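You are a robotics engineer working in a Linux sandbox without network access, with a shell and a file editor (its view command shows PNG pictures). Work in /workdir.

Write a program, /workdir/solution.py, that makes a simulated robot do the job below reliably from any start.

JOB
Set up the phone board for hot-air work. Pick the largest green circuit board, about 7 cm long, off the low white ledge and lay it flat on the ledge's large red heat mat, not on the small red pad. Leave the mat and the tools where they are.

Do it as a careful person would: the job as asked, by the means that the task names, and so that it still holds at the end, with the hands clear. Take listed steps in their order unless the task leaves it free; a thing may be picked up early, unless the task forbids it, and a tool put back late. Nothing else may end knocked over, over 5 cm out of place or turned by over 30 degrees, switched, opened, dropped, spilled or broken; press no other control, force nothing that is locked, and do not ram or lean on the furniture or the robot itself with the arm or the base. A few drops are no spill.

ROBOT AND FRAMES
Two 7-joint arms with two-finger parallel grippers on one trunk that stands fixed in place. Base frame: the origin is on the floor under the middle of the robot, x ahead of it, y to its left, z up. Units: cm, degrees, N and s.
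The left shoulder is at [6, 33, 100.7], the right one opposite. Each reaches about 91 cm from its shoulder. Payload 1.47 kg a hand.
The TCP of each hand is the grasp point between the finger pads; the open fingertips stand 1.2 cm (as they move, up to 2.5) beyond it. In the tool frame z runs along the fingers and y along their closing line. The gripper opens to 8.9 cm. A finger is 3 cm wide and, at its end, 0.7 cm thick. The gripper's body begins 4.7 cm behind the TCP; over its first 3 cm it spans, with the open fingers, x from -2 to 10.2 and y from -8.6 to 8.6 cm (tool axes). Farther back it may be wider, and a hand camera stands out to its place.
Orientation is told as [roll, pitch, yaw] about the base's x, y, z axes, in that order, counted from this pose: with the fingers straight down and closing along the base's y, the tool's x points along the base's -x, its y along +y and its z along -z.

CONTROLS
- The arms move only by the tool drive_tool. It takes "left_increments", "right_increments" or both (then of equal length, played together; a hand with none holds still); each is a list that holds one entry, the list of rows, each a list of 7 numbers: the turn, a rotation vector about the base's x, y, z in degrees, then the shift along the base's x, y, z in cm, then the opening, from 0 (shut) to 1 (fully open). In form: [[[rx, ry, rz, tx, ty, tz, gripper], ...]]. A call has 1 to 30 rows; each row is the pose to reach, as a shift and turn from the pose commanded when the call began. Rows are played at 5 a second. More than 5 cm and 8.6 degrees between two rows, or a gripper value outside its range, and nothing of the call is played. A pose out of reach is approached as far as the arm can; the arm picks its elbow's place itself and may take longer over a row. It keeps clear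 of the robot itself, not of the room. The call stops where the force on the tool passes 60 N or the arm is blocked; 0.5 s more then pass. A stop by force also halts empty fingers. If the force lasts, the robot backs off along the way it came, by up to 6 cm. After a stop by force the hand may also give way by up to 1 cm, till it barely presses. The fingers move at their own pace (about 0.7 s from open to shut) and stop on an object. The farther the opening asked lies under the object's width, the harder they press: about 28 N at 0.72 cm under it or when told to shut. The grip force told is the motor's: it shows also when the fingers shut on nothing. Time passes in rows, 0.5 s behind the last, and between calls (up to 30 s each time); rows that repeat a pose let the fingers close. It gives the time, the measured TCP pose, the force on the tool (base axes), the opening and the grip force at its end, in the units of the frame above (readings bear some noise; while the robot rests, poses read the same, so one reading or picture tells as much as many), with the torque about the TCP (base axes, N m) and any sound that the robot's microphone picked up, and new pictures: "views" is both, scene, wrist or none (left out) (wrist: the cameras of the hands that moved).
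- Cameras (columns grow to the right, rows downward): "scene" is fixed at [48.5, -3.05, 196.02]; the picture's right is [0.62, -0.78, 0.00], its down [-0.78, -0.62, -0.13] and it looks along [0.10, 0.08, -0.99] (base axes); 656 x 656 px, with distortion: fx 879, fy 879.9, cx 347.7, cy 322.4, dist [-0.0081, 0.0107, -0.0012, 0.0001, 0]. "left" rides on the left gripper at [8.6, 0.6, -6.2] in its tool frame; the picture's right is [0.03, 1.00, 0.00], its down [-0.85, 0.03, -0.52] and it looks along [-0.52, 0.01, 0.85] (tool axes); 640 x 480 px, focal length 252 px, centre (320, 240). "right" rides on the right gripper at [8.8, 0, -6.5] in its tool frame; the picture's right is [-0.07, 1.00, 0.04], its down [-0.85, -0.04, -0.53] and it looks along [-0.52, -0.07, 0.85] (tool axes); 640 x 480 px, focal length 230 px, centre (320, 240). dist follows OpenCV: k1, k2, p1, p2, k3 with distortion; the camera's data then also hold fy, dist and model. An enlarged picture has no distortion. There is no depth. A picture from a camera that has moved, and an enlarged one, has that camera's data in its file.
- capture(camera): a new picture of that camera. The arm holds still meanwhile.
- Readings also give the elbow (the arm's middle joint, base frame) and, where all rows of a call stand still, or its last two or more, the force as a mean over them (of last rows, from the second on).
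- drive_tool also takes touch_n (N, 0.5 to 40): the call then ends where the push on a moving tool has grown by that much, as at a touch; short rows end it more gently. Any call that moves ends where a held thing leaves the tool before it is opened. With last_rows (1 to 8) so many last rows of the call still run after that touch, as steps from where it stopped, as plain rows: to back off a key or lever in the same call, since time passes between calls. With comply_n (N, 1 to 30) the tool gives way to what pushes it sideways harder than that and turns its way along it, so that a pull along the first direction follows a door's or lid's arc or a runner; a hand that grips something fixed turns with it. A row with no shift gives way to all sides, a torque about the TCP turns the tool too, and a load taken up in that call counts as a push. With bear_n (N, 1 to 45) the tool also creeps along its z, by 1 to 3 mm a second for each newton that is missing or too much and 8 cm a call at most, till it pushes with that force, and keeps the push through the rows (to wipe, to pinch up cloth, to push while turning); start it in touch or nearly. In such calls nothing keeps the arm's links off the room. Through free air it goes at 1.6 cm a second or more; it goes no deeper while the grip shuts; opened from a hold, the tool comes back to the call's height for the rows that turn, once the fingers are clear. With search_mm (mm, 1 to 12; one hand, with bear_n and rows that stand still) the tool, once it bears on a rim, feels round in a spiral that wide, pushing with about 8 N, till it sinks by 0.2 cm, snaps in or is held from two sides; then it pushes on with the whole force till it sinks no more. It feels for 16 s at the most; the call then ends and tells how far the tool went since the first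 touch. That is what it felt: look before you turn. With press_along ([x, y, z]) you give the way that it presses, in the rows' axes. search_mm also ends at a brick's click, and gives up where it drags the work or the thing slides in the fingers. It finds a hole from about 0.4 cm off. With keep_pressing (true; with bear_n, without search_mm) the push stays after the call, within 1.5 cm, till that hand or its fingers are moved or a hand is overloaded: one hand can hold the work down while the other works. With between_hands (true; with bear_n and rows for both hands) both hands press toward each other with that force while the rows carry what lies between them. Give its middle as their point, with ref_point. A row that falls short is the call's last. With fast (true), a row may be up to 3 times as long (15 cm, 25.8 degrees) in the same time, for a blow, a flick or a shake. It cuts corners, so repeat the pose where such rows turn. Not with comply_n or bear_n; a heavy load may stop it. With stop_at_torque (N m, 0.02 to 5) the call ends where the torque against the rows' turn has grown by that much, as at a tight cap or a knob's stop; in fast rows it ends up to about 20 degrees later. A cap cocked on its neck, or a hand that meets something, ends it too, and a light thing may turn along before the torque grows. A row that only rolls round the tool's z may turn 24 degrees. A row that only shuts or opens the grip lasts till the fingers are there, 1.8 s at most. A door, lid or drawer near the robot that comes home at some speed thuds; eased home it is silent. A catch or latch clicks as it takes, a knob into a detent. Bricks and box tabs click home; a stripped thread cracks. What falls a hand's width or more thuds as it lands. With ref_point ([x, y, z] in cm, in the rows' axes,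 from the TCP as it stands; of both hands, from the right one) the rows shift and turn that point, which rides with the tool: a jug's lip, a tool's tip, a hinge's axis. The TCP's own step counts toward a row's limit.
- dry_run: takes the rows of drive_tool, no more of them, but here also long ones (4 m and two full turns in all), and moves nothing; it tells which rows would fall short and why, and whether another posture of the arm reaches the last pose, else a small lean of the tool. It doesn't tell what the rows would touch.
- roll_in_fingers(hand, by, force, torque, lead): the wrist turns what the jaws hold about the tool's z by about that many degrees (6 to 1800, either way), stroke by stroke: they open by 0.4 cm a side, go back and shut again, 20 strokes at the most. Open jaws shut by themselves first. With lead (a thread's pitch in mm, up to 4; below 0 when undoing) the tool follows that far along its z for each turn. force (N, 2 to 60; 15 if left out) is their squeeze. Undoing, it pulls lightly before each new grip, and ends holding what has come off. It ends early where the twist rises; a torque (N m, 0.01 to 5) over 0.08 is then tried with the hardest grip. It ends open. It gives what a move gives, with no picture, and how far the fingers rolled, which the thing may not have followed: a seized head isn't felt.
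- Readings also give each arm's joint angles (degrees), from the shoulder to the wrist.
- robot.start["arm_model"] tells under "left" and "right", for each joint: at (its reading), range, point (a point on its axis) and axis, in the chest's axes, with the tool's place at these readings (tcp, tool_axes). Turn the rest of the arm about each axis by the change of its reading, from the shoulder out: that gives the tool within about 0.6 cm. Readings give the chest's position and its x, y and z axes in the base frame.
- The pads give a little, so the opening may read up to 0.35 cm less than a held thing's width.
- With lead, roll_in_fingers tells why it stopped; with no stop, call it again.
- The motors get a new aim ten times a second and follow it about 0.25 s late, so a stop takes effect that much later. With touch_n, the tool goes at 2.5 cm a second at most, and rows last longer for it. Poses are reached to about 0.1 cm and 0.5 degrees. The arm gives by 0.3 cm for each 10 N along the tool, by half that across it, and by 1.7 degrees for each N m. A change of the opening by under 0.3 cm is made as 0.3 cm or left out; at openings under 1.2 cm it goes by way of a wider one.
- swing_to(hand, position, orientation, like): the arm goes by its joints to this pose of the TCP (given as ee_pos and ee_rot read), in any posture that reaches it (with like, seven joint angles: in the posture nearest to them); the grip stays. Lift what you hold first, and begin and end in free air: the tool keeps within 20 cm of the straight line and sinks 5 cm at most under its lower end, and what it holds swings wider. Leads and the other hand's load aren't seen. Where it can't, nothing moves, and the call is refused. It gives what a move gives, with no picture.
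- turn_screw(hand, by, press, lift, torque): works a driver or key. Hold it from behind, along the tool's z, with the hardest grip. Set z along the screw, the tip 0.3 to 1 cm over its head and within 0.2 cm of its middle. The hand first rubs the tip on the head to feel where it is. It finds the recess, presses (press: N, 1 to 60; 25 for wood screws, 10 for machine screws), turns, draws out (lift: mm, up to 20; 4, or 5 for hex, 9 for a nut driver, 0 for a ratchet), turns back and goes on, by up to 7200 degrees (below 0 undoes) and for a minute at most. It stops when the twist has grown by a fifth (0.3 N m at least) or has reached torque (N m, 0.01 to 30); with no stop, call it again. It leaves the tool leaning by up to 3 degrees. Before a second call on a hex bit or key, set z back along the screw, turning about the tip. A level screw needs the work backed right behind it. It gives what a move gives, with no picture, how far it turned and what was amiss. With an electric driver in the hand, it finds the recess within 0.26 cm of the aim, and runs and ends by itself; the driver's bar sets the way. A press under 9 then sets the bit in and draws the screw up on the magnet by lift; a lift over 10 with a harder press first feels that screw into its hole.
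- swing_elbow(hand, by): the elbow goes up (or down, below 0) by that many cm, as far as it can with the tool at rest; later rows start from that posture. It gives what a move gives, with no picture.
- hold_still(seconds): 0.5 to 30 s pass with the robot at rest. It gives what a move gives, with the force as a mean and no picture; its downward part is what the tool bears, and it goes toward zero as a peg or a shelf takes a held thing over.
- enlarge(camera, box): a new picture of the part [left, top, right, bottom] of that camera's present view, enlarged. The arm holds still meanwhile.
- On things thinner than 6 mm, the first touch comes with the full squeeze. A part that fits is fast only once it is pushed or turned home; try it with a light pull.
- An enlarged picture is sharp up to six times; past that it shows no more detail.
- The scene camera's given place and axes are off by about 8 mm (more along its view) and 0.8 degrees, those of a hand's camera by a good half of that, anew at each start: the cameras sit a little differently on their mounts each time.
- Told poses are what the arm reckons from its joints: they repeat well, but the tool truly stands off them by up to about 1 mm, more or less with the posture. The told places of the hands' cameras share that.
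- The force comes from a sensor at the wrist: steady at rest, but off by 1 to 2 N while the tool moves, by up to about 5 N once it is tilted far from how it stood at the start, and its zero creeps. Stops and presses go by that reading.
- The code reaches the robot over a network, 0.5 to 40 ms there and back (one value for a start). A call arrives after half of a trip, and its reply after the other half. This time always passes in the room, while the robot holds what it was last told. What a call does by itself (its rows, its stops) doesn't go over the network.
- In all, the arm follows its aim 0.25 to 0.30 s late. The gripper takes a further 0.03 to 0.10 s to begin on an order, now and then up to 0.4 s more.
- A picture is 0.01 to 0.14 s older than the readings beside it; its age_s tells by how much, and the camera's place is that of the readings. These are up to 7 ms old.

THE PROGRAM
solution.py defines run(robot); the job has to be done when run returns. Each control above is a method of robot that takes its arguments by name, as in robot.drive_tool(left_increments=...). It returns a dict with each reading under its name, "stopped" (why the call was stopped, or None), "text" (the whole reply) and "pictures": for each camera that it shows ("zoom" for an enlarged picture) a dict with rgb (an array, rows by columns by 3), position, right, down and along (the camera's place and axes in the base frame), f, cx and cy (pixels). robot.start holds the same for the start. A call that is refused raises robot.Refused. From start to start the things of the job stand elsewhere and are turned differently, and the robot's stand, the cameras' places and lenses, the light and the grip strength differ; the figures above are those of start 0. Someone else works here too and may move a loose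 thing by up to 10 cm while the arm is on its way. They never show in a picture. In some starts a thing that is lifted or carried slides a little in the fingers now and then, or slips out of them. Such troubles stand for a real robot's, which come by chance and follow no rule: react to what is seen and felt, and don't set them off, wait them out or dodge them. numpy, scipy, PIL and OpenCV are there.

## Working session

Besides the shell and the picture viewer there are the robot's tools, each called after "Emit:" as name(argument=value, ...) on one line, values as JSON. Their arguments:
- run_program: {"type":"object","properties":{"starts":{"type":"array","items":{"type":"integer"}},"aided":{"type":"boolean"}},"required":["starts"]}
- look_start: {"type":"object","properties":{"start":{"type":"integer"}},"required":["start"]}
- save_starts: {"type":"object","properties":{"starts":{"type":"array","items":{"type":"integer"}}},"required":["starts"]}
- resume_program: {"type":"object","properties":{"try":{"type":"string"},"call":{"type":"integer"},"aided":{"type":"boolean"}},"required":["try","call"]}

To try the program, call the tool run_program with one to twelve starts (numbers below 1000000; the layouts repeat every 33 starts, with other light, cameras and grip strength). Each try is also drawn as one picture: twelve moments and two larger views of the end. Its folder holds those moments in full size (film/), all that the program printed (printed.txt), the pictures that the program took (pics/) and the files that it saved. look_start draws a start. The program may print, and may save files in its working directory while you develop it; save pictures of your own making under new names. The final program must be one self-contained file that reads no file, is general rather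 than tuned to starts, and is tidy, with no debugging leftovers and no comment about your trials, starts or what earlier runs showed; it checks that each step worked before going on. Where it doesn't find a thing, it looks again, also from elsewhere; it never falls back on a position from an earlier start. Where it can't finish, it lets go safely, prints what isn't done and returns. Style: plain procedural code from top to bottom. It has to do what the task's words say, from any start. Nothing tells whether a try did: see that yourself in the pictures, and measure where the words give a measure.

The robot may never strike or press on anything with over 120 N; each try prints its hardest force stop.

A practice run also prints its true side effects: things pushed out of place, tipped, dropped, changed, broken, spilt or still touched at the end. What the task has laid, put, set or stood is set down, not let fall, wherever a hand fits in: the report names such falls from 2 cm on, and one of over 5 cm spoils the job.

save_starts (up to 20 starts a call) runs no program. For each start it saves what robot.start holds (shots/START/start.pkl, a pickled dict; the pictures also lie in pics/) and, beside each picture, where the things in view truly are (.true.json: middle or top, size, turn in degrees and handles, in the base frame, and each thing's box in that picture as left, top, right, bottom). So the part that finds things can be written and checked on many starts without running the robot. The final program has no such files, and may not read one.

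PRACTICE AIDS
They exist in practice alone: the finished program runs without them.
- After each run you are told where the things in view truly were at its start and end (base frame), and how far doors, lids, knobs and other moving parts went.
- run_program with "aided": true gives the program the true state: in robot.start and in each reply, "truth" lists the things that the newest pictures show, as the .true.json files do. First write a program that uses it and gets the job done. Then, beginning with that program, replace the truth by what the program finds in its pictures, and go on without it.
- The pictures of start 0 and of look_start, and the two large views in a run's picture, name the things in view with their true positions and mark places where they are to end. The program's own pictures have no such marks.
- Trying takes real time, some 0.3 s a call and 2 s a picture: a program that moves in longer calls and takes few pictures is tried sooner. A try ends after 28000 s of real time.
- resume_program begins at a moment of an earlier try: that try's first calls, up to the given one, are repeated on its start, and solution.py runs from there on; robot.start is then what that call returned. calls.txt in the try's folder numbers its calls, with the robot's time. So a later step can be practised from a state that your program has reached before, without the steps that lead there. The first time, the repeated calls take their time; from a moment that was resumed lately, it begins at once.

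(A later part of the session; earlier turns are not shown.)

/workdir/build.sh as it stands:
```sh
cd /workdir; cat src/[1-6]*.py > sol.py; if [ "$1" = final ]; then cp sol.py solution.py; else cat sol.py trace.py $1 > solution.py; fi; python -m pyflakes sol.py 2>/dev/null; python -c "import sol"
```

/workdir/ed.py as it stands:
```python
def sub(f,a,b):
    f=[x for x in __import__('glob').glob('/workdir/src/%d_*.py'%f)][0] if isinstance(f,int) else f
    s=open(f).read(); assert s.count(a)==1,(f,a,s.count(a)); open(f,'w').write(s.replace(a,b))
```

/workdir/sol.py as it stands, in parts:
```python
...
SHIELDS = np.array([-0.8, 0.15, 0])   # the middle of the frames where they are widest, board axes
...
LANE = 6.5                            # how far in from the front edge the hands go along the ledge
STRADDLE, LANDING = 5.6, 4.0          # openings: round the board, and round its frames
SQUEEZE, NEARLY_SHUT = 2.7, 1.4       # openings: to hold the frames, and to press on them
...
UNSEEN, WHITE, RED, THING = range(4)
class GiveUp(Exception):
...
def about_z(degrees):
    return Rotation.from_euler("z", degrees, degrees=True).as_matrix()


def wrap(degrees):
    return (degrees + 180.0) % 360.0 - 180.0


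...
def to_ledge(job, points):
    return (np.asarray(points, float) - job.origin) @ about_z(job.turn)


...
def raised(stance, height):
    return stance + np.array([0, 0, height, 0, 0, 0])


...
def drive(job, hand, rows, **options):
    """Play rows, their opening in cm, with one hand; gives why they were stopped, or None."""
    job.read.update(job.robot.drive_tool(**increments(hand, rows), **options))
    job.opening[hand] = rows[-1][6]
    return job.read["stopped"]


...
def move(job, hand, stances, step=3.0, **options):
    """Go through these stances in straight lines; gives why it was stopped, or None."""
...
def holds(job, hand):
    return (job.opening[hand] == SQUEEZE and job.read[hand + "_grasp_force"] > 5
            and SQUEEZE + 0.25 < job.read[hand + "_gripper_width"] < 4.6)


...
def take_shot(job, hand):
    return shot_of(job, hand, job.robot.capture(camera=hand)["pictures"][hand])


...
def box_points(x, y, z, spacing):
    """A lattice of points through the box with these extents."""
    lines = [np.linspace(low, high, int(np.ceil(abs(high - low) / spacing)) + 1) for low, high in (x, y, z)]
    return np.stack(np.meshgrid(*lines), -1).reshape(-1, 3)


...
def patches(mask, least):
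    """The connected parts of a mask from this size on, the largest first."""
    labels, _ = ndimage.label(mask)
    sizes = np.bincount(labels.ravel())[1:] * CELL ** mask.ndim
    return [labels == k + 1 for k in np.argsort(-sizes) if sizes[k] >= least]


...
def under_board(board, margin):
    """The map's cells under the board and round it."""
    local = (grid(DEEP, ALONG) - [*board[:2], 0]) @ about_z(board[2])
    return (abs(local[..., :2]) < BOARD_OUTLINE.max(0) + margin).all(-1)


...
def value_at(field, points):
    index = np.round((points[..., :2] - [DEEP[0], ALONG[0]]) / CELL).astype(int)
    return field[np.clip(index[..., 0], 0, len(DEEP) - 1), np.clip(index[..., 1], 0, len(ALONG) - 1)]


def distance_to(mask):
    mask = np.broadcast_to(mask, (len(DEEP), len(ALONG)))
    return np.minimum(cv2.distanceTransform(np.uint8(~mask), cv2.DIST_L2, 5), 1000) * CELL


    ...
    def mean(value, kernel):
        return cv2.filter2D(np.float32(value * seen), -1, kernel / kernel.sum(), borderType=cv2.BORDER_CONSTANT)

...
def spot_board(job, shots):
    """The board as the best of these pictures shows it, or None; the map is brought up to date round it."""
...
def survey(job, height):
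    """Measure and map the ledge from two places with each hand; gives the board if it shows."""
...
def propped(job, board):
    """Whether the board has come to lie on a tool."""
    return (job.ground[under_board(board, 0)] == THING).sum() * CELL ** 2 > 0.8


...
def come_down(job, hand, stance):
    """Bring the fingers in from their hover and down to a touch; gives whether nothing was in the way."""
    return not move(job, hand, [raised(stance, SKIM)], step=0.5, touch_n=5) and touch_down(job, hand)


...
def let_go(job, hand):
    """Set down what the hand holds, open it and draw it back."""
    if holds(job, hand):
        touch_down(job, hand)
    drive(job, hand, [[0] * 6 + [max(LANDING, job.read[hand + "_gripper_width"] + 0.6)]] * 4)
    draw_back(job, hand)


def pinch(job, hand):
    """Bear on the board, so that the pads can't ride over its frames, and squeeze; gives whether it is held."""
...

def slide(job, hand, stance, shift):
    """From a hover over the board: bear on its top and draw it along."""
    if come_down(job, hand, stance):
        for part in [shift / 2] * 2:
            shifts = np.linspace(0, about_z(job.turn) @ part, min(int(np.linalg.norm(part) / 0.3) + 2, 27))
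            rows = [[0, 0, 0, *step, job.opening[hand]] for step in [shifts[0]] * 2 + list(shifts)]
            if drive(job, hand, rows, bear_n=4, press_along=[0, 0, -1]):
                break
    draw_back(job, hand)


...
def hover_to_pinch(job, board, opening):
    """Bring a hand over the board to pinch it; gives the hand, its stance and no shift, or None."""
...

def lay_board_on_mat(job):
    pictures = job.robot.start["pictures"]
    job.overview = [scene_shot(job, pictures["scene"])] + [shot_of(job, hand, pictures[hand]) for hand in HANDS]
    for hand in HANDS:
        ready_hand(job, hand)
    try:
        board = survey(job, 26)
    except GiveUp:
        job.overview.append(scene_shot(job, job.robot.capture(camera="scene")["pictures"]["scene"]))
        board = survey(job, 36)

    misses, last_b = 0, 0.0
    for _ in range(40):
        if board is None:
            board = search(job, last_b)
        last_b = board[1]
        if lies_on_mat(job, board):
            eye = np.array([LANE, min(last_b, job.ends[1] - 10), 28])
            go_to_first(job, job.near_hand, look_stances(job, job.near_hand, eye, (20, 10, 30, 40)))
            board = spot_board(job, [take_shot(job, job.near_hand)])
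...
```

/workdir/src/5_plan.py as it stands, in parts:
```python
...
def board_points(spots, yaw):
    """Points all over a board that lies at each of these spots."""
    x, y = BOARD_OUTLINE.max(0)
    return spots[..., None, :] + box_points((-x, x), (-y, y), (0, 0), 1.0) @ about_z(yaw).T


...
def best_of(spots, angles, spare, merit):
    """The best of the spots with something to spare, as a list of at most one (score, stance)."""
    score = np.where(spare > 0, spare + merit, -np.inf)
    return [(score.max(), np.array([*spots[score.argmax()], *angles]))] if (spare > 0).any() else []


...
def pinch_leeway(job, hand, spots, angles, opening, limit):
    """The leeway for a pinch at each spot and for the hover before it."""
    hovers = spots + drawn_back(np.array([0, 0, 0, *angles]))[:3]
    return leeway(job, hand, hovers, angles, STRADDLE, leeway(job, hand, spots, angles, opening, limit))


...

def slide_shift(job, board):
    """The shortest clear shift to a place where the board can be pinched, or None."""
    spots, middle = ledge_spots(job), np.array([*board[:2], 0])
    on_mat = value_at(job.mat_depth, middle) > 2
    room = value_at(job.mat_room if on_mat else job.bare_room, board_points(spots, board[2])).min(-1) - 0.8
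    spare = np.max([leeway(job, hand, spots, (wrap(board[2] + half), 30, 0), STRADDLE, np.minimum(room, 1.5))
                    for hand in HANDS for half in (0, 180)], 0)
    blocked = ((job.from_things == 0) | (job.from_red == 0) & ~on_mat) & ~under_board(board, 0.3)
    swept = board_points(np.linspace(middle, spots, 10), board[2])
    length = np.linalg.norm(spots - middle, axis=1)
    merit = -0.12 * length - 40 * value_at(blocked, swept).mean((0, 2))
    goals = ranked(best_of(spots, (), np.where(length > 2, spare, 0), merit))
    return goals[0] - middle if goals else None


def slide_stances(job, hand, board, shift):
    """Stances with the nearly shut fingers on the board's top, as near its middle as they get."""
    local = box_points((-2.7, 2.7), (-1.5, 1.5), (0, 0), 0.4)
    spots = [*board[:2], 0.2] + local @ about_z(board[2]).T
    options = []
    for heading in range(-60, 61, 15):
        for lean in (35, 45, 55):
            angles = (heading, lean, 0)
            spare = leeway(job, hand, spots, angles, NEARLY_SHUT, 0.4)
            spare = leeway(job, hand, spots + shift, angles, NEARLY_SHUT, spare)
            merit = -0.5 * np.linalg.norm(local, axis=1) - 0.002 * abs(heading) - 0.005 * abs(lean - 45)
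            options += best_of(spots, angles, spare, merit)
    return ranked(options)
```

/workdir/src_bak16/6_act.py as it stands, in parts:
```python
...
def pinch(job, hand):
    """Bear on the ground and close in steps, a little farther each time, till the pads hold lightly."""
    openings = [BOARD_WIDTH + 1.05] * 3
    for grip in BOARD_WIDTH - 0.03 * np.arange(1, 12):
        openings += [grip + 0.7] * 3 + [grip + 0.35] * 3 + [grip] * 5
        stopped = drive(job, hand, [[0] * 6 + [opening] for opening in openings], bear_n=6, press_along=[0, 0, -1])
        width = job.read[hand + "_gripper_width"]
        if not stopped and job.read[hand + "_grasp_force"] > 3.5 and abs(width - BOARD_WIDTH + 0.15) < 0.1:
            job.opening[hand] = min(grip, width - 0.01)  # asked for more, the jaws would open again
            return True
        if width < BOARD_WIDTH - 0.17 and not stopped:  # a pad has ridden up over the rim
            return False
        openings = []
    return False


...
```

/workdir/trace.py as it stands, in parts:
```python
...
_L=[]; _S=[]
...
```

Emit:
run_program(starts=[0,2,19,36,46])

```text
start 0: the program ran to its end; ended at 62 s after 36 calls; force stops 0; side effects: none; picture: runs/026_start0/film.png
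truly, at the start (base frame, cm): donor board middle [70.2, -11.5, 72.3], turned 21.0 degrees; worn heat mat top [70.2, 24.8, 72.3], turned -84.0 degrees; precision screwdriver middle [70.1, 0.1, 73.0], turned -145.0 degrees; clear wrapper film middle [77.7, -3.7, 72.3], its own corners [[73.7, -1.3, 72.8], [75.8, -7.9, 72.1], [81.7, -6.0, 72.1], [79.6, 0.5, 72.9]], 100% lying open; warmer dial middle [86.7, -8.0, 82.7], turned to 0.0 degrees (shut 0.0, open 270.0); opened phone middle [82.2, -0.3, 78.0], turned -84.0 degrees; warmer power switch middle [86.8, -3.5, 82.8], turned to -0.0 degrees (shut 0.0, open 24.0); red laminating pad middle [77.5, 4.9, 72.4], turned -63.0 degrees; old toothbrush middle [73.5, 17.8, 73.0], turned -121.0 degrees; blue port board middle [82.1, 22.9, 77.9], turned -28.0 degrees; UV curing lamp middle [91.8, -30.7, 82.0], turned -84.0 degrees; SIM reader flex cable middle [83.1, 20.0, 78.0], turned 49.0 degrees; charger power switch middle [98.6, -15.9, 79.5], turned to -0.0 degrees (shut 0.0, open 24.0); screen warmer middle [98.0, -1.6, 82.9], turned -84.0 degrees
truly, at the end (base frame, cm): donor board middle [68.3, 28.5, 72.5], turned 8.0 degrees; worn heat mat top [70.2, 24.8, 72.3], turned -84.0 degrees; old toothbrush middle [73.5, 17.8, 73.0], turned -121.0 degrees; blue port board middle [82.1, 22.9, 77.9], turned -28.0 degrees; SIM reader flex cable middle [83.1, 20.0, 78.0], turned 49.0 degrees; camera bracket middle [88.2, 33.9, 78.1], turned -68.0 degrees; buzzer module middle [84.5, 44.1, 78.2], turned -69.0 degrees; display label card middle [89.8, 18.2, 77.9], turned -16.0 degrees; headphone jack board middle [84.7, 47.4, 77.9], turned -33.0 degrees; used paper wipe middle [90.7, 37.6, 78.0], its own corners [[87.9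, 40.1, 77.9], [90.7, 33.9, 77.9], [93.5, 35.1, 77.9], [90.7, 41.4, 77.9]], 100% lying open; red laminating pad middle [77.5, 4.9, 72.4], turned -63.0 degrees; black SIM tray middle [92.4, 21.8, 78.0], turned 3.0 degrees; precision screwdriver middle [70.1, 0.1, 73.0], turned -145.0 degrees; blue SIM tray middle [94.1, 24.9, 78.0], turned -7.0 degrees; steel connector bracket middle [91.4, 41.9, 78.0], turned 12.0 degrees; side key board middle [88.1, 47.2, 77.9], turned -51.0 degrees
truly, parts that move: warmer dial turns from 0 (shut) to 270 (open) degrees: 0 at the start, 0 to 0 on the way, 0 at the end; warmer power switch turns from 0 (shut) to 24 (open) degrees: -0 at the start, -0 to -0 on the way, -0 at the end; charger power switch turns from 0 (shut) to 24 (open) degrees: -0 at the start, -0 to -0 on the way, -0 at the end
The board lies flat on the large red mat.

start 2: the program ran to its end; ended at 114 s after 63 calls; force stops 0; side effects: screwdriver was pushed out of place; press pad was pushed out of place; wrapper film was pushed out of place; picture: runs/026_start2/film.png
truly, at the start (base frame, cm): donor board middle [60.9, -9.4, 73.0], turned 1.0 degrees; worn heat mat top [65.7, 27.1, 73.0], turned -89.0 degrees; precision screwdriver middle [63.4, 2.5, 73.7], turned -150.0 degrees; warmer dial middle [79.2, -7.1, 83.4], turned to 0.0 degrees (shut 0.0, open 270.0); clear wrapper film middle [70.6, -1.9, 73.1], its own corners [[66.8, 0.8, 73.5], [68.3, -6.0, 72.8], [74.4, -4.6, 72.8], [72.9, 2.1, 73.6]], 100% lying open; warmer power switch middle [79.7, -2.5, 83.5], turned to -0.0 degrees (shut 0.0, open 24.0); opened phone middle [75.4, 1.0, 78.7], turned -89.0 degrees; UV curing lamp middle [82.2, -30.1, 82.7],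 turned -89.0 degrees; red laminating pad middle [71.1, 6.6, 73.1], turned -68.0 degrees; charger power switch middle [90.4, -15.9, 80.2], turned to -0.0 degrees (shut 0.0, open 24.0); scratched circuit board middle [78.9, -42.7, 78.4], turned -81.0 degrees; screen warmer middle [91.1, -1.7, 83.6], turned -89.0 degrees; old toothbrush middle [68.4, 19.8, 73.7], turned -127.0 degrees; blue port board middle [77.4, 24.2, 78.6], turned -33.0 degrees; SIM reader flex cable middle [78.1, 21.0, 78.6], turned 40.0 degrees; cell charger middle [96.1, -17.4, 80.3], turned -89.0 degrees
truly, at the end (base frame, cm): donor board middle [65.9, 30.7, 73.2], turned 1.0 degrees; worn heat mat top [65.7, 27.1, 73.0], turned -89.0 degrees; old toothbrush middle [68.4, 19.8, 73.7], turned -127.0 degrees; blue port board middle [77.4, 24.2, 78.6], turned -33.0 degrees; SIM reader flex cable middle [78.1, 21.0, 78.6], turned 40.0 degrees; camera bracket middle [84.4, 34.5, 78.8], turned -73.0 degrees; buzzer module middle [81.6, 45.1, 78.9], turned -74.0 degrees; light sensor board middle [86.7, 32.2, 78.6], turned -59.0 degrees; display label card middle [84.7, 18.8, 78.6], turned -21.0 degrees; headphone jack board middle [82.1, 48.4, 78.6], turned -38.0 degrees; used paper wipe middle [87.3, 38.0, 78.7], its own corners [[84.7, 40.8, 78.6], [87.0, 34.3, 78.6], [89.8, 35.3, 78.6], [87.6, 41.8, 78.6]], 100% lying open; black SIM tray middle [87.5, 22.2, 78.7], turned -2.0 degrees; port cover middle [83.6, 48.8, 78.7], turned 48.0 degrees; blue SIM tray middle [89.5, 25.1, 78.7], turned -12.0 degrees; steel connector bracket middle [88.3, 42.2, 78.7], turned 7.0 degrees; side key board middle [85.5, 47.8, 78.6], turned -56.0 degrees
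truly, parts that move: warmer dial turns from 0 (shut) to 270 (open) degrees: 0 at the start, 0 to 0 on the way, 0 at the end; warmer power switch turns from 0 (shut) to 24 (open) degrees: -0 at the start, -0 to -0 on the way, -0 at the end; charger power switch turns from 0 (shut) to 24 (open) degrees: -0 at the start, -0 to -0 on the way, -0 at the end
The board lies flat on the large red mat.

start 19: the program ran to its end; ended at 103 s after 61 calls; force stops 0; side effects: donor board was dropped, not set down; donor board was let fall 7 cm into its place; picture: runs/026_start19/film.png
truly, at the start (base frame, cm): donor board middle [57.5, -27.9, 72.5], turned -172.0 degrees; worn heat mat top [62.9, 21.2, 72.6], turned -154.0 degrees; old toothbrush middle [57.4, 15.7, 73.3], turned 169.0 degrees; blue port board middle [75.3, 12.5, 78.2], turned -38.0 degrees; SIM reader flex cable middle [75.8, 9.4, 78.3], turned 38.0 degrees; precision screwdriver middle [59.5, -7.9, 73.3], turned -155.0 degrees; warmer dial middle [74.4, -18.8, 83.0], turned to 0.0 degrees (shut 0.0, open 270.0); camera bracket middle [83.3, 22.2, 78.4], turned -78.0 degrees; buzzer module middle [81.4, 32.9, 78.4], turned -79.0 degrees; warmer power switch middle [75.3, -14.3, 83.1], turned to -0.0 degrees (shut 0.0, open 24.0); clear wrapper film middle [66.3, -12.9, 72.6], its own corners [[62.7, -9.9, 73.1], [63.7, -16.8, 72.4], [69.8, -15.9, 72.4], [68.9, -9.1, 73.1]], 100% lying open; opened phone middle [71.4, -10.4, 78.3], turned -94.0 degrees; light sensor board middle [85.3, 19.7, 78.2], turned -64.0 degrees; display label card middle [82.1, 6.5, 78.2], turned -26.0 degrees; UV curing lamp middle [75.4, -42.0, 82.3], turned -94.0 degrees; used paper wipe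 middle [86.4, 25.5, 78.3], its own corners [[84.1, 28.4, 78.2], [85.8, 21.8, 78.2], [88.7, 22.5, 78.2], [87.1, 29.2, 78.2]], 100% lying open
truly, at the end (base frame, cm): donor board middle [61.9, 21.4, 72.8], turned -169.0 degrees; worn heat mat top [62.9, 21.2, 72.6], turned -154.0 degrees; old toothbrush middle [57.4, 15.7, 73.3], turned 169.0 degrees; blue port board middle [75.3, 12.5, 78.2], turned -38.0 degrees; SIM reader flex cable middle [75.8, 9.4, 78.3], turned 38.0 degrees; camera bracket middle [83.3, 22.2, 78.4], turned -78.0 degrees; light sensor board middle [85.3, 19.7, 78.2], turned -64.0 degrees; display label card middle [82.1, 6.5, 78.2], turned -26.0 degrees; black SIM tray middle [85.2, 9.6, 78.2], turned -7.0 degrees; red laminating pad middle [67.6, -4.0, 72.7], turned -73.0 degrees; UV curing lamp middle [75.4, -42.0, 82.3], turned -94.0 degrees; blue SIM tray middle [87.5, 12.3, 78.2], turned -17.0 degrees; cracked screen glass middle [87.2, 33.5, 78.8], turned 6.0 degrees; precision screwdriver middle [59.5, -7.9, 73.3], turned -155.0 degrees; silicone repair mat middle [89.5, 19.2, 78.1], turned -94.0 degrees; white loudspeaker middle [88.4, 9.0, 78.3], turned -10.0 degrees
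truly, parts that move: warmer dial turns from 0 (shut) to 270 (open) degrees: 0 at the start, 0 to 0 on the way, 0 at the end; warmer power switch turns from 0 (shut) to 24 (open) degrees: -0 at the start, -0 to -0 on the way, -0 at the end
The board lies flat on the large red mat.

start 36: the program ran to its end; ended at 126 s after 67 calls; force stops 0; side effects: none; picture: runs/026_start36/film.png
truly, at the start (base frame, cm): donor board middle [48.8, -36.3, 73.3], turned -129.0 degrees; worn heat mat top [50.4, 10.3, 73.3], turned -111.0 degrees; blue port board middle [59.0, 4.0, 78.9], turned -39.0 degrees; SIM reader flex cable middle [59.4, 0.8, 79.0], turned 34.0 degrees; old toothbrush middle [50.2, 2.6, 74.0], turned -148.0 degrees; display label card middle [65.7, -2.1, 78.9], turned -27.0 degrees; camera bracket middle [67.0, 13.6, 79.1], turned -79.0 degrees; black SIM tray middle [68.9, 1.1, 79.0], turned -8.0 degrees; blue SIM tray middle [71.2, 3.7, 79.0], turned -18.0 degrees; red laminating pad middle [51.1, -12.8, 73.4], turned -74.0 degrees; used paper wipe middle [70.2, 16.9, 79.0], its own corners [[67.9, 19.9, 78.9], [69.5, 13.2, 78.9], [72.4, 13.9, 78.9], [70.8, 20.6, 78.9]], 100% lying open; white loudspeaker middle [72.1, 0.4, 79.0], turned -11.0 degrees; opened phone middle [54.8, -18.8, 79.0], turned -95.0 degrees; vibration motor middle [72.5, -1.3, 79.0], turned 6.0 degrees; silicone repair mat middle [73.2, 10.6, 78.8], turned -95.0 degrees; UV start key middle [57.8, -54.2, 87.6], slid to -0.0 (shut 0.0, open 0.2)
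truly, at the end (base frame, cm): donor board middle [49.4, 12.8, 73.5], turned 175.0 degrees; worn heat mat top [50.4, 10.1, 73.3], turned -110.0 degrees; old toothbrush middle [50.3, 2.4, 74.0], turned -148.0 degrees; blue port board middle [59.0, 4.0, 78.9], turned -39.0 degrees; SIM reader flex cable middle [59.4, 0.8, 79.0], turned 34.0 degrees; camera bracket middle [67.0, 13.6, 79.1], turned -79.0 degrees; buzzer module middle [65.2, 24.4, 79.2], turned -80.0 degrees; display label card middle [65.7, -2.1, 78.9], turned -27.0 degrees; phone back cover middle [59.0, -70.1, 80.0], turned -95.0 degrees; red laminating pad middle [51.1, -12.8, 73.4], turned -74.0 degrees; scratched circuit board middle [57.3, -63.0, 78.7], turned -116.0 degrees; keypad phone middle [59.0, -70.1, 79.2], turned -95.0 degrees; black SIM tray middle [68.9, 1.1, 79.0], turned -8.0 degrees; used paper wipe middle [70.2, 16.9, 79.0], its own corners [[67.9, 19.9, 78.9], [69.5, 13.2, 78.9], [72.4, 13.9, 78.9], [70.8, 20.6, 78.9]], 100% lying open; precision screwdriver middle [43.0, -16.2, 74.0], turned -156.0 degrees; cracked screen middle [59.3, -78.1, 79.3], turned -95.0 degrees
truly, parts that move: UV start key slides from 0 (shut) to 2 (open) mm: -0 at the start, -0 to -0 on the way, -0 at the end; warmer power switch turns from 0 (shut) to 24 (open) degrees: -0 at the start, -0 to -0 on the way, -0 at the end; warmer dial turns from 0 (shut) to 270 (open) degrees: 0 at the start, 0 to 0 on the way, 0 at the end; charger power switch turns from 0 (shut) to 24 (open) degrees: -0 at the start, -0 to -0 on the way, -0 at the end; sprung contact pins slides from 0 (shut) to 3 (open) mm: -0 at the start, -0 to -0 on the way, -0 at the end
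The board lies flat on the large red mat.

start 46: the program ran to its end; ended at 85 s after 46 calls; force stops 0; side effects: none; picture: runs/026_start46/film.png
truly, at the start (base frame, cm): donor board middle [72.5, -31.3, 72.4], turned -174.0 degrees; worn heat mat top [71.4, 28.5, 72.4], turned 73.0 degrees; old toothbrush middle [71.1, 36.2, 73.1], turned 35.0 degrees; blue port board middle [79.1, 20.1, 78.0], turned -31.0 degrees; SIM reader flex cable middle [80.1, 17.0, 78.0], turned 43.0 degrees; buzzer module middle [82.4, 41.1, 78.3], turned -72.0 degrees; camera bracket middle [85.7, 30.7, 78.2], turned -71.0 degrees; headphone jack board middle [82.7, 44.4, 78.0], turned -36.0 degrees; used paper wipe middle [88.3, 34.4, 78.1], its own corners [[85.6, 37.0, 78.0], [88.2, 30.6, 78.0], [91.0, 31.8, 78.0], [88.5, 38.2, 78.0]], 100% lying open; side key board middle [86.1, 44.0, 78.0], turned -54.0 degrees; display label card middle [86.6, 15.0, 78.0], turned -19.0 degrees; steel connector bracket middle [89.2, 38.6, 78.1], turned 9.0 degrees; cracked screen glass middle [88.0, 42.5, 78.6], turned 13.0 degrees; touch flex cable middle [89.0, 40.0, 78.0], turned 47.0 degrees; black SIM tray middle [89.3, 18.5, 78.1], turned 0.0 degrees; slim screwdriver middle [88.7, 42.7, 78.3], turned -43.0 degrees
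truly, at the end (base frame, cm): donor board middle [67.2, 26.4, 72.6], turned -177.0 degrees; worn heat mat top [71.4, 28.5, 72.4], turned 73.0 degrees; old toothbrush middle [71.1, 36.2, 73.1], turned 35.0 degrees; blue port board middle [79.1, 20.1, 78.0], turned -31.0 degrees; SIM reader flex cable middle [80.1, 17.0, 78.0], turned 43.0 degrees; camera bracket middle [85.7, 30.7, 78.2], turned -71.0 degrees; buzzer module middle [82.4, 41.1, 78.3], turned -72.0 degrees; display label card middle [86.6, 15.0, 78.0], turned -19.0 degrees; headphone jack board middle [82.7, 44.4, 78.0], turned -36.0 degrees; used paper wipe middle [88.3, 34.4, 78.1], its own corners [[85.6, 37.0, 78.0], [88.2, 30.6, 78.0], [91.0, 31.8, 78.0], [88.5, 38.2, 78.0]], 100% lying open; scratched circuit board middle [83.8, -46.6, 77.8], turned -79.0 degrees; red laminating pad middle [73.7, 2.3, 72.5], turned -66.0 degrees; black SIM tray middle [89.3, 18.5, 78.1], turned 0.0 degrees; UV start key middle [86.2, -37.8, 86.7], slid to -0.0 (shut 0.0, open 0.2); port cover middle [84.1, 44.9, 78.1], turned 50.0 degrees; precision screwdriver middle [66.2, -2.2, 73.1], turned -147.0 degrees
truly, parts that move: warmer power switch turns from 0 (shut) to 24 (open) degrees: -0 at the start, -0 to -0 on the way, -0 at the end; warmer dial turns from 0 (shut) to 270 (open) degrees: 0 at the start, 0 to 0 on the way, 0 at the end; UV start key slides from 0 (shut) to 2 (open) mm: -0 at the start, -0 to -0 on the way, -0 at the end; charger power switch turns from 0 (shut) to 24 (open) degrees: -0 at the start, -0 to -0 on the way, -0 at the end
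The board lies flat on the large red mat.
```

```bash
cd /workdir && for s in 2 19; do echo == $s; cat runs/026_start$s/log.txt | cut -c1-170; done
```

```text
== 2
 20.9 board_in  -> (0.87 [3.9, -9.2, 0.0]) shot 3
 20.9 board_in  -> (0.32 [2.5, 0.8, -145.5]) shot 3
 20.9 board_in  -> (0.83 [3.9, -9.8, 0.0]) shot 3
 20.9 board_in  -> (0.82 [4.0, -10.1, 0.0]) shot 3
 20.9 survey 26 -> [3.9, -9.2, 0.0] z 73.00 turn 0.2 ends [-34.5   47.25] bench 16.4
 33.6 hover_to_pinch [3.9, -9.2, 0.0] 4.00 -> (left [3.1, -9.1, 0.0, 0.0, 30.0, 0.0] None) 
 33.6 board_in  -> (0.89 [3.8, -9.7, 0.0]) shot 4
 38.8 drive left -> : the force on the tool chan w 4.00/3.99 f 0.0 at [3.06, -9.56, -0.11] F [0. 0. 1.]
 41.7 drive left -> None w 2.70/3.23 f 17.0 at [3.24, -9.85, -0.05] F [ 0.  0. 14.]
 41.7 pinch left -> True 
 47.7 drive left -> : the held thing left the to w 2.70/2.65 f 0.0 at [6.41, 14.33, 2.91] F [ 0. -0. -0.]
 47.7 carry left [4][8.2, 30.6, 2.8, 0.0, 30.0, 0.0] -> False f 0.0
 51.1 board_in  -> (0.56 [6.5, 12.0, 1.5]) shot 5
 51.1 propped [6.5, 12.0, 1.5] -> True 
 55.4 hover_to_slide [6.5, 12.0, 1.5] -> (left [6.5, 12.0, 0.2, -45.0, 35.0, 0.0] [-0.5, -33.5, 0.0]) 
 55.4 board_in  -> (0.54 [6.8, 12.0, 3.0]) shot 6
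 59.1 drive left -> : the force on the tool chan w 1.40/1.36 f 0.0 at [6.55, 12.0, 1.03] F [-0. -0.  1.]
 65.4 drive left -> None w 1.40/1.36 f 0.1 at [6.35, -4.71, 0.58] F [0. 1. 3.]
 71.7 drive left -> None w 1.40/1.36 f 0.0 at [5.95, -21.54, -0.09] F [-1.  2.  4.]
 73.7 board_in  -> (0.39 [17.8, -6.7, 166.5]) shot 7
 82.1 board_in  -> (0.61 [6.6, -6.6, 27.0]) shot 8
 82.1 search -20.47 -> [6.6, -6.6, 27.0] 
 89.7 hover_to_pinch [6.6, -6.6, 27.0] 4.00 -> (left [5.8, -6.8, 0.0, 27.0, 30.0, 0.0] None) 
 89.7 board_in  -> (0.74 [6.3, -6.4, 25.5]) shot 9
 94.5 drive left -> : the force on the tool chan w 4.00/3.99 f 0.1 at [5.59, -6.62, 0.18] F [-0.  0.  1.]
 97.2 drive left -> None w 2.70/3.67 f 25.7 at [5.77, -6.74, 0.17] F [-4.  4. 14.]
 97.2 pinch left -> True 
104.2 carry left [4][8.2, 30.6, 2.8, 0.0, 30.0, 0.0] -> True f 24.8
104.2 lies_on_mat [9.0, 30.5, 0.0] -> True 
107.7 drive left -> : the force on the tool chan w 2.70/3.67 f 25.2 at [8.18, 30.65, 0.42] F [0. 0. 1.]
111.2 board_in  -> (0.92 [8.9, 30.5, 1.5]) shot 11
111.2 lies_on_mat [8.9, 30.5, 1.5] -> True 
114.2 board_in  -> (0.92 [8.9, 30.5, 1.5]) shot 12
114.2 lies_on_mat [8.9, 30.5, 1.5] -> True 
== 19
 19.4 board_in  -> (0.27 [8.7, 21.5, 169.5]) shot 3
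 19.4 board_in  -> (0.27 [3.5, 21.7, -180.0]) shot 3
 19.4 board_in  -> (0.80 [6.4, -22.7, -168.0]) shot 3
 19.4 board_in  -> (0.79 [6.3, -22.8, -168.0]) shot 3
 19.4 survey 26 -> [6.4, -22.7, -168.0] z 72.40 turn -5.0 ends [-39.25  42.5 ] bench 16.4
 27.9 hover_to_pinch [6.4, -22.7, -168.0] 4.00 -> (right [7.2, -22.6, 0.0, 12.0, 30.0, 0.0] None) 
 27.9 board_in  -> (0.85 [6.3, -22.7, -168.0]) shot 4
 33.1 drive right -> ): the force on the tool cha w 4.00/4.00 f 0.2 at [7.1, -22.68, 0.05] F [ 2. -1.  1.]
 35.9 drive right -> None w 2.70/3.19 f 17.8 at [7.31, -22.63, 0.1] F [-1. -1. 14.]
 35.9 pinch right -> True 
 39.9 carry right [4][7.8, -11.4, 1.5, 0.0, 30.0, 0.0] -> True f 18.1
 42.3 drive right -> ): the held thing left the t w 2.70/2.73 f 0.0 at [7.84, -11.31, 0.27] F [ 1. -1.  1.]
 45.9 board_in  -> (0.88 [7.4, -11.3, -178.5]) shot 5
 56.1 hover_to_pinch [7.4, -11.3, -178.5] 4.00 -> (left [8.2, -11.4, 0.0, 1.5, 30.0, 0.0] None) 
 56.1 board_in  -> (0.85 [7.4, -11.2, -178.5]) shot 6
 60.9 drive left -> : the force on the tool chan w 4.00/4.00 f 0.2 at [8.29, -11.36, 0.05] F [-0.  0.  1.]
 63.9 drive left -> None w 2.70/3.89 f 19.7 at [8.53, -11.55, 0.01] F [-2.  2. 16.]
 63.9 pinch left -> True 
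 71.9 carry left [4][9.8, 26.9, 2.8, 20.0, 30.0, 0.0] -> True f 18.7
 71.9 lies_on_mat [9.0, 26.8, -160.0] -> True 
 75.4 drive left -> : the force on the tool chan w 2.70/3.65 f 19.0 at [9.71, 26.86, 0.34] F [0. 0. 1.]
 79.0 board_in  -> (0.58 [7.4, 26.2, -159.0]) shot 8
 79.0 lies_on_mat [7.4, 26.2, -159.0] -> True 
 82.3 board_in  -> (0.66 [3.8, 28.3, -162.0]) shot 9
 86.0 hover_to_pinch [3.8, 28.3, -162.0] 4.00 -> (left [4.6, 28.4, 0.0, 18.0, 30.0, 0.0] None) 
 86.0 board_in  -> (0.79 [3.8, 28.3, -162.0]) shot 10
 90.6 drive left -> : the force on the tool chan w 4.00/4.00 f 0.1 at [4.56, 28.44, 0.29] F [-0.  0.  0.]
 93.6 drive left -> None w 2.70/3.92 f 19.4 at [4.74, 28.39, 0.23] F [-2.  0. 16.]
 93.6 pinch left -> True 
 96.5 drive left -> : the held thing left the to w 2.70/2.52 f 0.1 at [9.15, 26.13, 1.4] F [-0.  0.  0.]
 96.5 carry left [2][9.8, 25.9, 1.5, 20.0, 30.0, 0.0] -> False f 0.1
100.1 board_in  -> (0.77 [6.2, 26.6, -163.5]) shot 11
100.1 lies_on_mat [6.2, 26.6, -163.5] -> True 
103.4 board_in  -> (0.71 [6.2, 26.8, -165.0]) shot 12
103.4 lies_on_mat [6.2, 26.8, -165.0] -> True 
```

View /workdir/runs/026_start2/film.png

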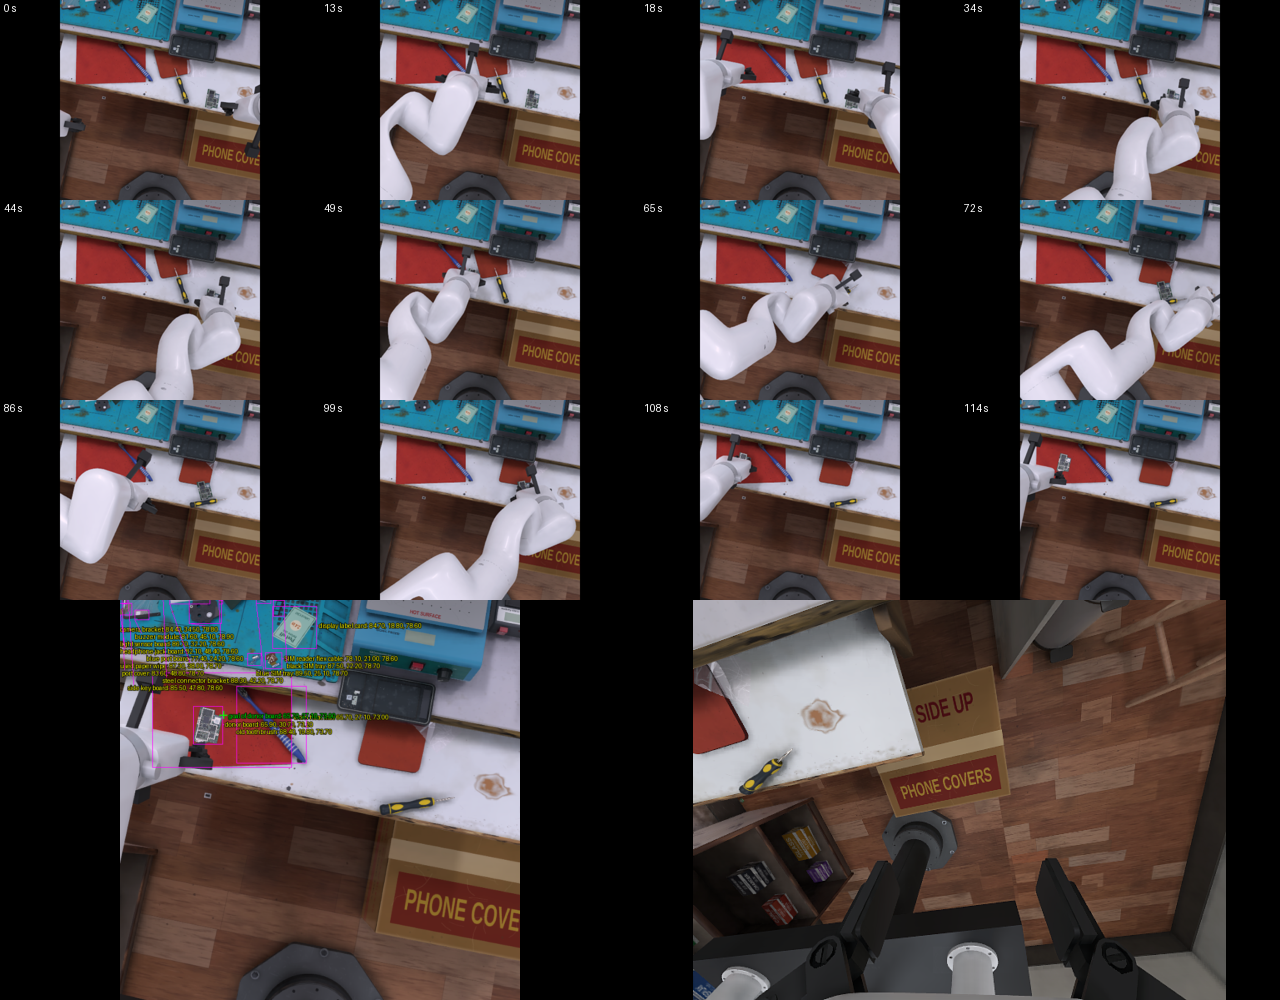

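```bash
cd /workdir && cat > e.py <<'EOF'
from ed import sub
import re
s=open('src/5_plan.py').read()
a=s.index('def slide_shift'); b=s.index('def slide_stances')
s=s[:a]+'''def slide_shift(job, board):
    """A short shift that pushes nothing and takes the board to where it can be pinched, or None."""
    middle, shifts = np.array([*board[:2], 0]), box_points((-12, 4.5), (-4.5, 4.5), (0, 0), 0.75)
    swept = board_points(middle + np.linspace(0, shifts, 12), board[2])
    steps_up = [red for red in patches(job.ground == RED, 10) if red[under_board(board, 0)].mean() < 0.1]
    pushed = value_at(np.any([job.from_things == 0] + steps_up, 0) & ~under_board(board, 0.4), swept).mean((0, 2))
    room = value_at(distance_to((job.from_things == 0) | (job.ground == UNSEEN)), swept[-1]).min(-1) - 0.3
    spots = middle + shifts + about_z(board[2]) @ SHIELDS
    spare = np.max([pinch_leeway(job, hand, spots, (wrap(board[2] + half), 30, 0), LANDING, np.minimum(room, 1.2))
                    for hand in HANDS for half in (0, 180)], 0)
    level = value_at(np.maximum(job.mat_room, job.bare_room), swept[-1]).min(-1) > 0.6
    length = np.linalg.norm(shifts, axis=1)
    options = best_of(shifts, (), spare * (length > 1) * (pushed < 0.015), 0.3 * level - 0.2 * length - 40 * pushed)
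    return options[0][1] if options else None


'''+s[b:]
open('src/5_plan.py','w').write(s)
sub(5,'''            merit = -0.5 * np.linalg.norm(local, axis=1) - 0.002 * abs(heading) - 0.005 * abs(lean - 45)
            options += best_of(spots, angles, spare, merit)''','''            options += best_of(spots, angles, spare, merit - 0.002 * abs(heading) - 0.005 * abs(lean - 45))''')
sub(5,'''    spots = [*board[:2], 0.2] + local @ about_z(board[2]).T
''','''    spots = [*board[:2], 0.2] + local @ about_z(board[2]).T
    merit = 0.6 * np.minimum(value_at(job.from_things, spots), 2.0) - 0.5 * np.linalg.norm(local, axis=1)
''')
sub(5,"on the board's top, as near its middle as they get.","on the board's top, near its middle and off any tool under it.")
sub(6,'''    drive(job, hand, [[0] * 6 + [max(LANDING, job.read[hand + "_gripper_width"] + 0.6)]] * 4)
''','''    width = job.read[hand + "_gripper_width"]
    drive(job, hand, [[0] * 6 + [max(width, STRADDLE) if width > SQUEEZE + 0.1 else LANDING]] * 4)
''')
sub(6,'''def slide(job, hand, stance, shift):''','''def slide(job, hand, stance, shift, board):''')
sub(6,'''    if come_down(job, hand, stance):
        for part''','''    if come_down(job, hand, stance) or propped(job, board):
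        for part''')
sub(6,'slide(job, hand, stance, shift)\n','slide(job, hand, stance, shift, board)\n')
sub(6,'''def lay_board_on_mat(job):
    pictures''','''def get_bearings(job):
    """Turn both hands' cameras to the ledge and survey it, from higher up if need be; gives the board if it shows."""
    pictures''')
sub(6,'''        board = survey(job, 26)''','''        return survey(job, 26)''')
sub(6,'''        board = survey(job, 36)

    misses''','''        return survey(job, 36)


def lay_board_on_mat(job, board):
    """Look, act and look again, until the board is seen on the mat with the hand clear of it."""
    misses''')
sub(6,'        lay_board_on_mat(job)\n','        lay_board_on_mat(job, get_bearings(job))\n')
EOF
python e.py && cat > exp10.py <<'EOF'

_NAMES={'donor board':'B','precision screwdriver':'sd','old toothbrush':'tb','red laminating pad':'pad','worn heat mat':'mat','clear wrapper film':'film'}
def _all(job,cams):
    out={}
    for c in cams:
        for t in job.robot.capture(camera=c).get('truth',[]):
            if t['name'] in _NAMES:
                out[_NAMES[t['name']]]=np.array([*to_ledge(job,t.get('centre',t.get('top'))),wrap(t.get('yaw',0)-job.turn)])
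                if t['name']=='donor board': out['raw']=t
    return out
def _P(*a): print(*a,file=open('exp.txt','a'))
_lay=lay_board_on_mat
def lay_board_on_mat(job,board):
    rng=np.random.default_rng(int(abs(job.origin[0])*1000)+SEED)
    _lay(job,board); hand=job.near_hand
    T=_all(job,['scene',hand])
    for k in range(N):
        board=spot_board(job,[take_shot(job,hand)])
        pl=hover_to_pinch(job,board,LANDING)
        if not pl: _P('no pinch'); return
        st=pl[1]; job.opening[hand]=LANDING; come_down(job,hand,st); pinch(job,hand)
        tg=('sd','tb')[k%2]; t=T[tg]; d=about_z(t[3])[:,0]
        s=np.clip((LANE-t[0])/d[0],-7,7); b=t[1]+s*d[1]+rng.uniform(-3,3); h=rng.uniform(-25,25)
        g=np.array([LANE,b,2.8,h,30,0])
        move(job,hand,[raised(st,2.8)],.5); move(job,hand,[g,g],2)
        if holds(job,hand): drive(job,hand,[[0]*6+[5.6]]*3)
        let_go(job,hand)
        T.update(_all(job,[hand])); T0=dict(T); n0=len(_L); t0=job.read['time']
        _L.append('=== trial %d %s'%(k,T['B'].round(1)))
        try: _lay(job,spot_board(job,[take_shot(job,hand)])); res='OK'
        except GiveUp as e: res='GIVEUP %s'%e
        T.update(_all(job,['scene',hand]))
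        acts=''.join('S' if 'hover_to_slide' in l and 'None' not in l else 'P' if ' pinch ' in l and 'True' in l else 'p' if ' pinch ' in l else 'L' if ' search ' in l else 'x' if ' carry ' in l and 'False' in l else '' for l in _L[n0:])
        _P(k,tg,T0['B'].round(1).tolist(),res,acts,'%ds'%(job.read['time']-t0),*['%s %.1f/%d'%(n,np.linalg.norm(T[n][:2]-T0[n][:2]),wrap(T[n][3]-T0[n][3])) for n in T if n not in('B','raw') and n in T0 and (np.linalg.norm(T[n][:2]-T0[n][:2])>.25 or abs(wrap(T[n][3]-T0[n][3]))>2)])
        if k==0: _P(T0['raw'])
        if res!='OK': return
N=6;SEED=0
EOF
sh build.sh exp10.py
```

```text
(no output)
```

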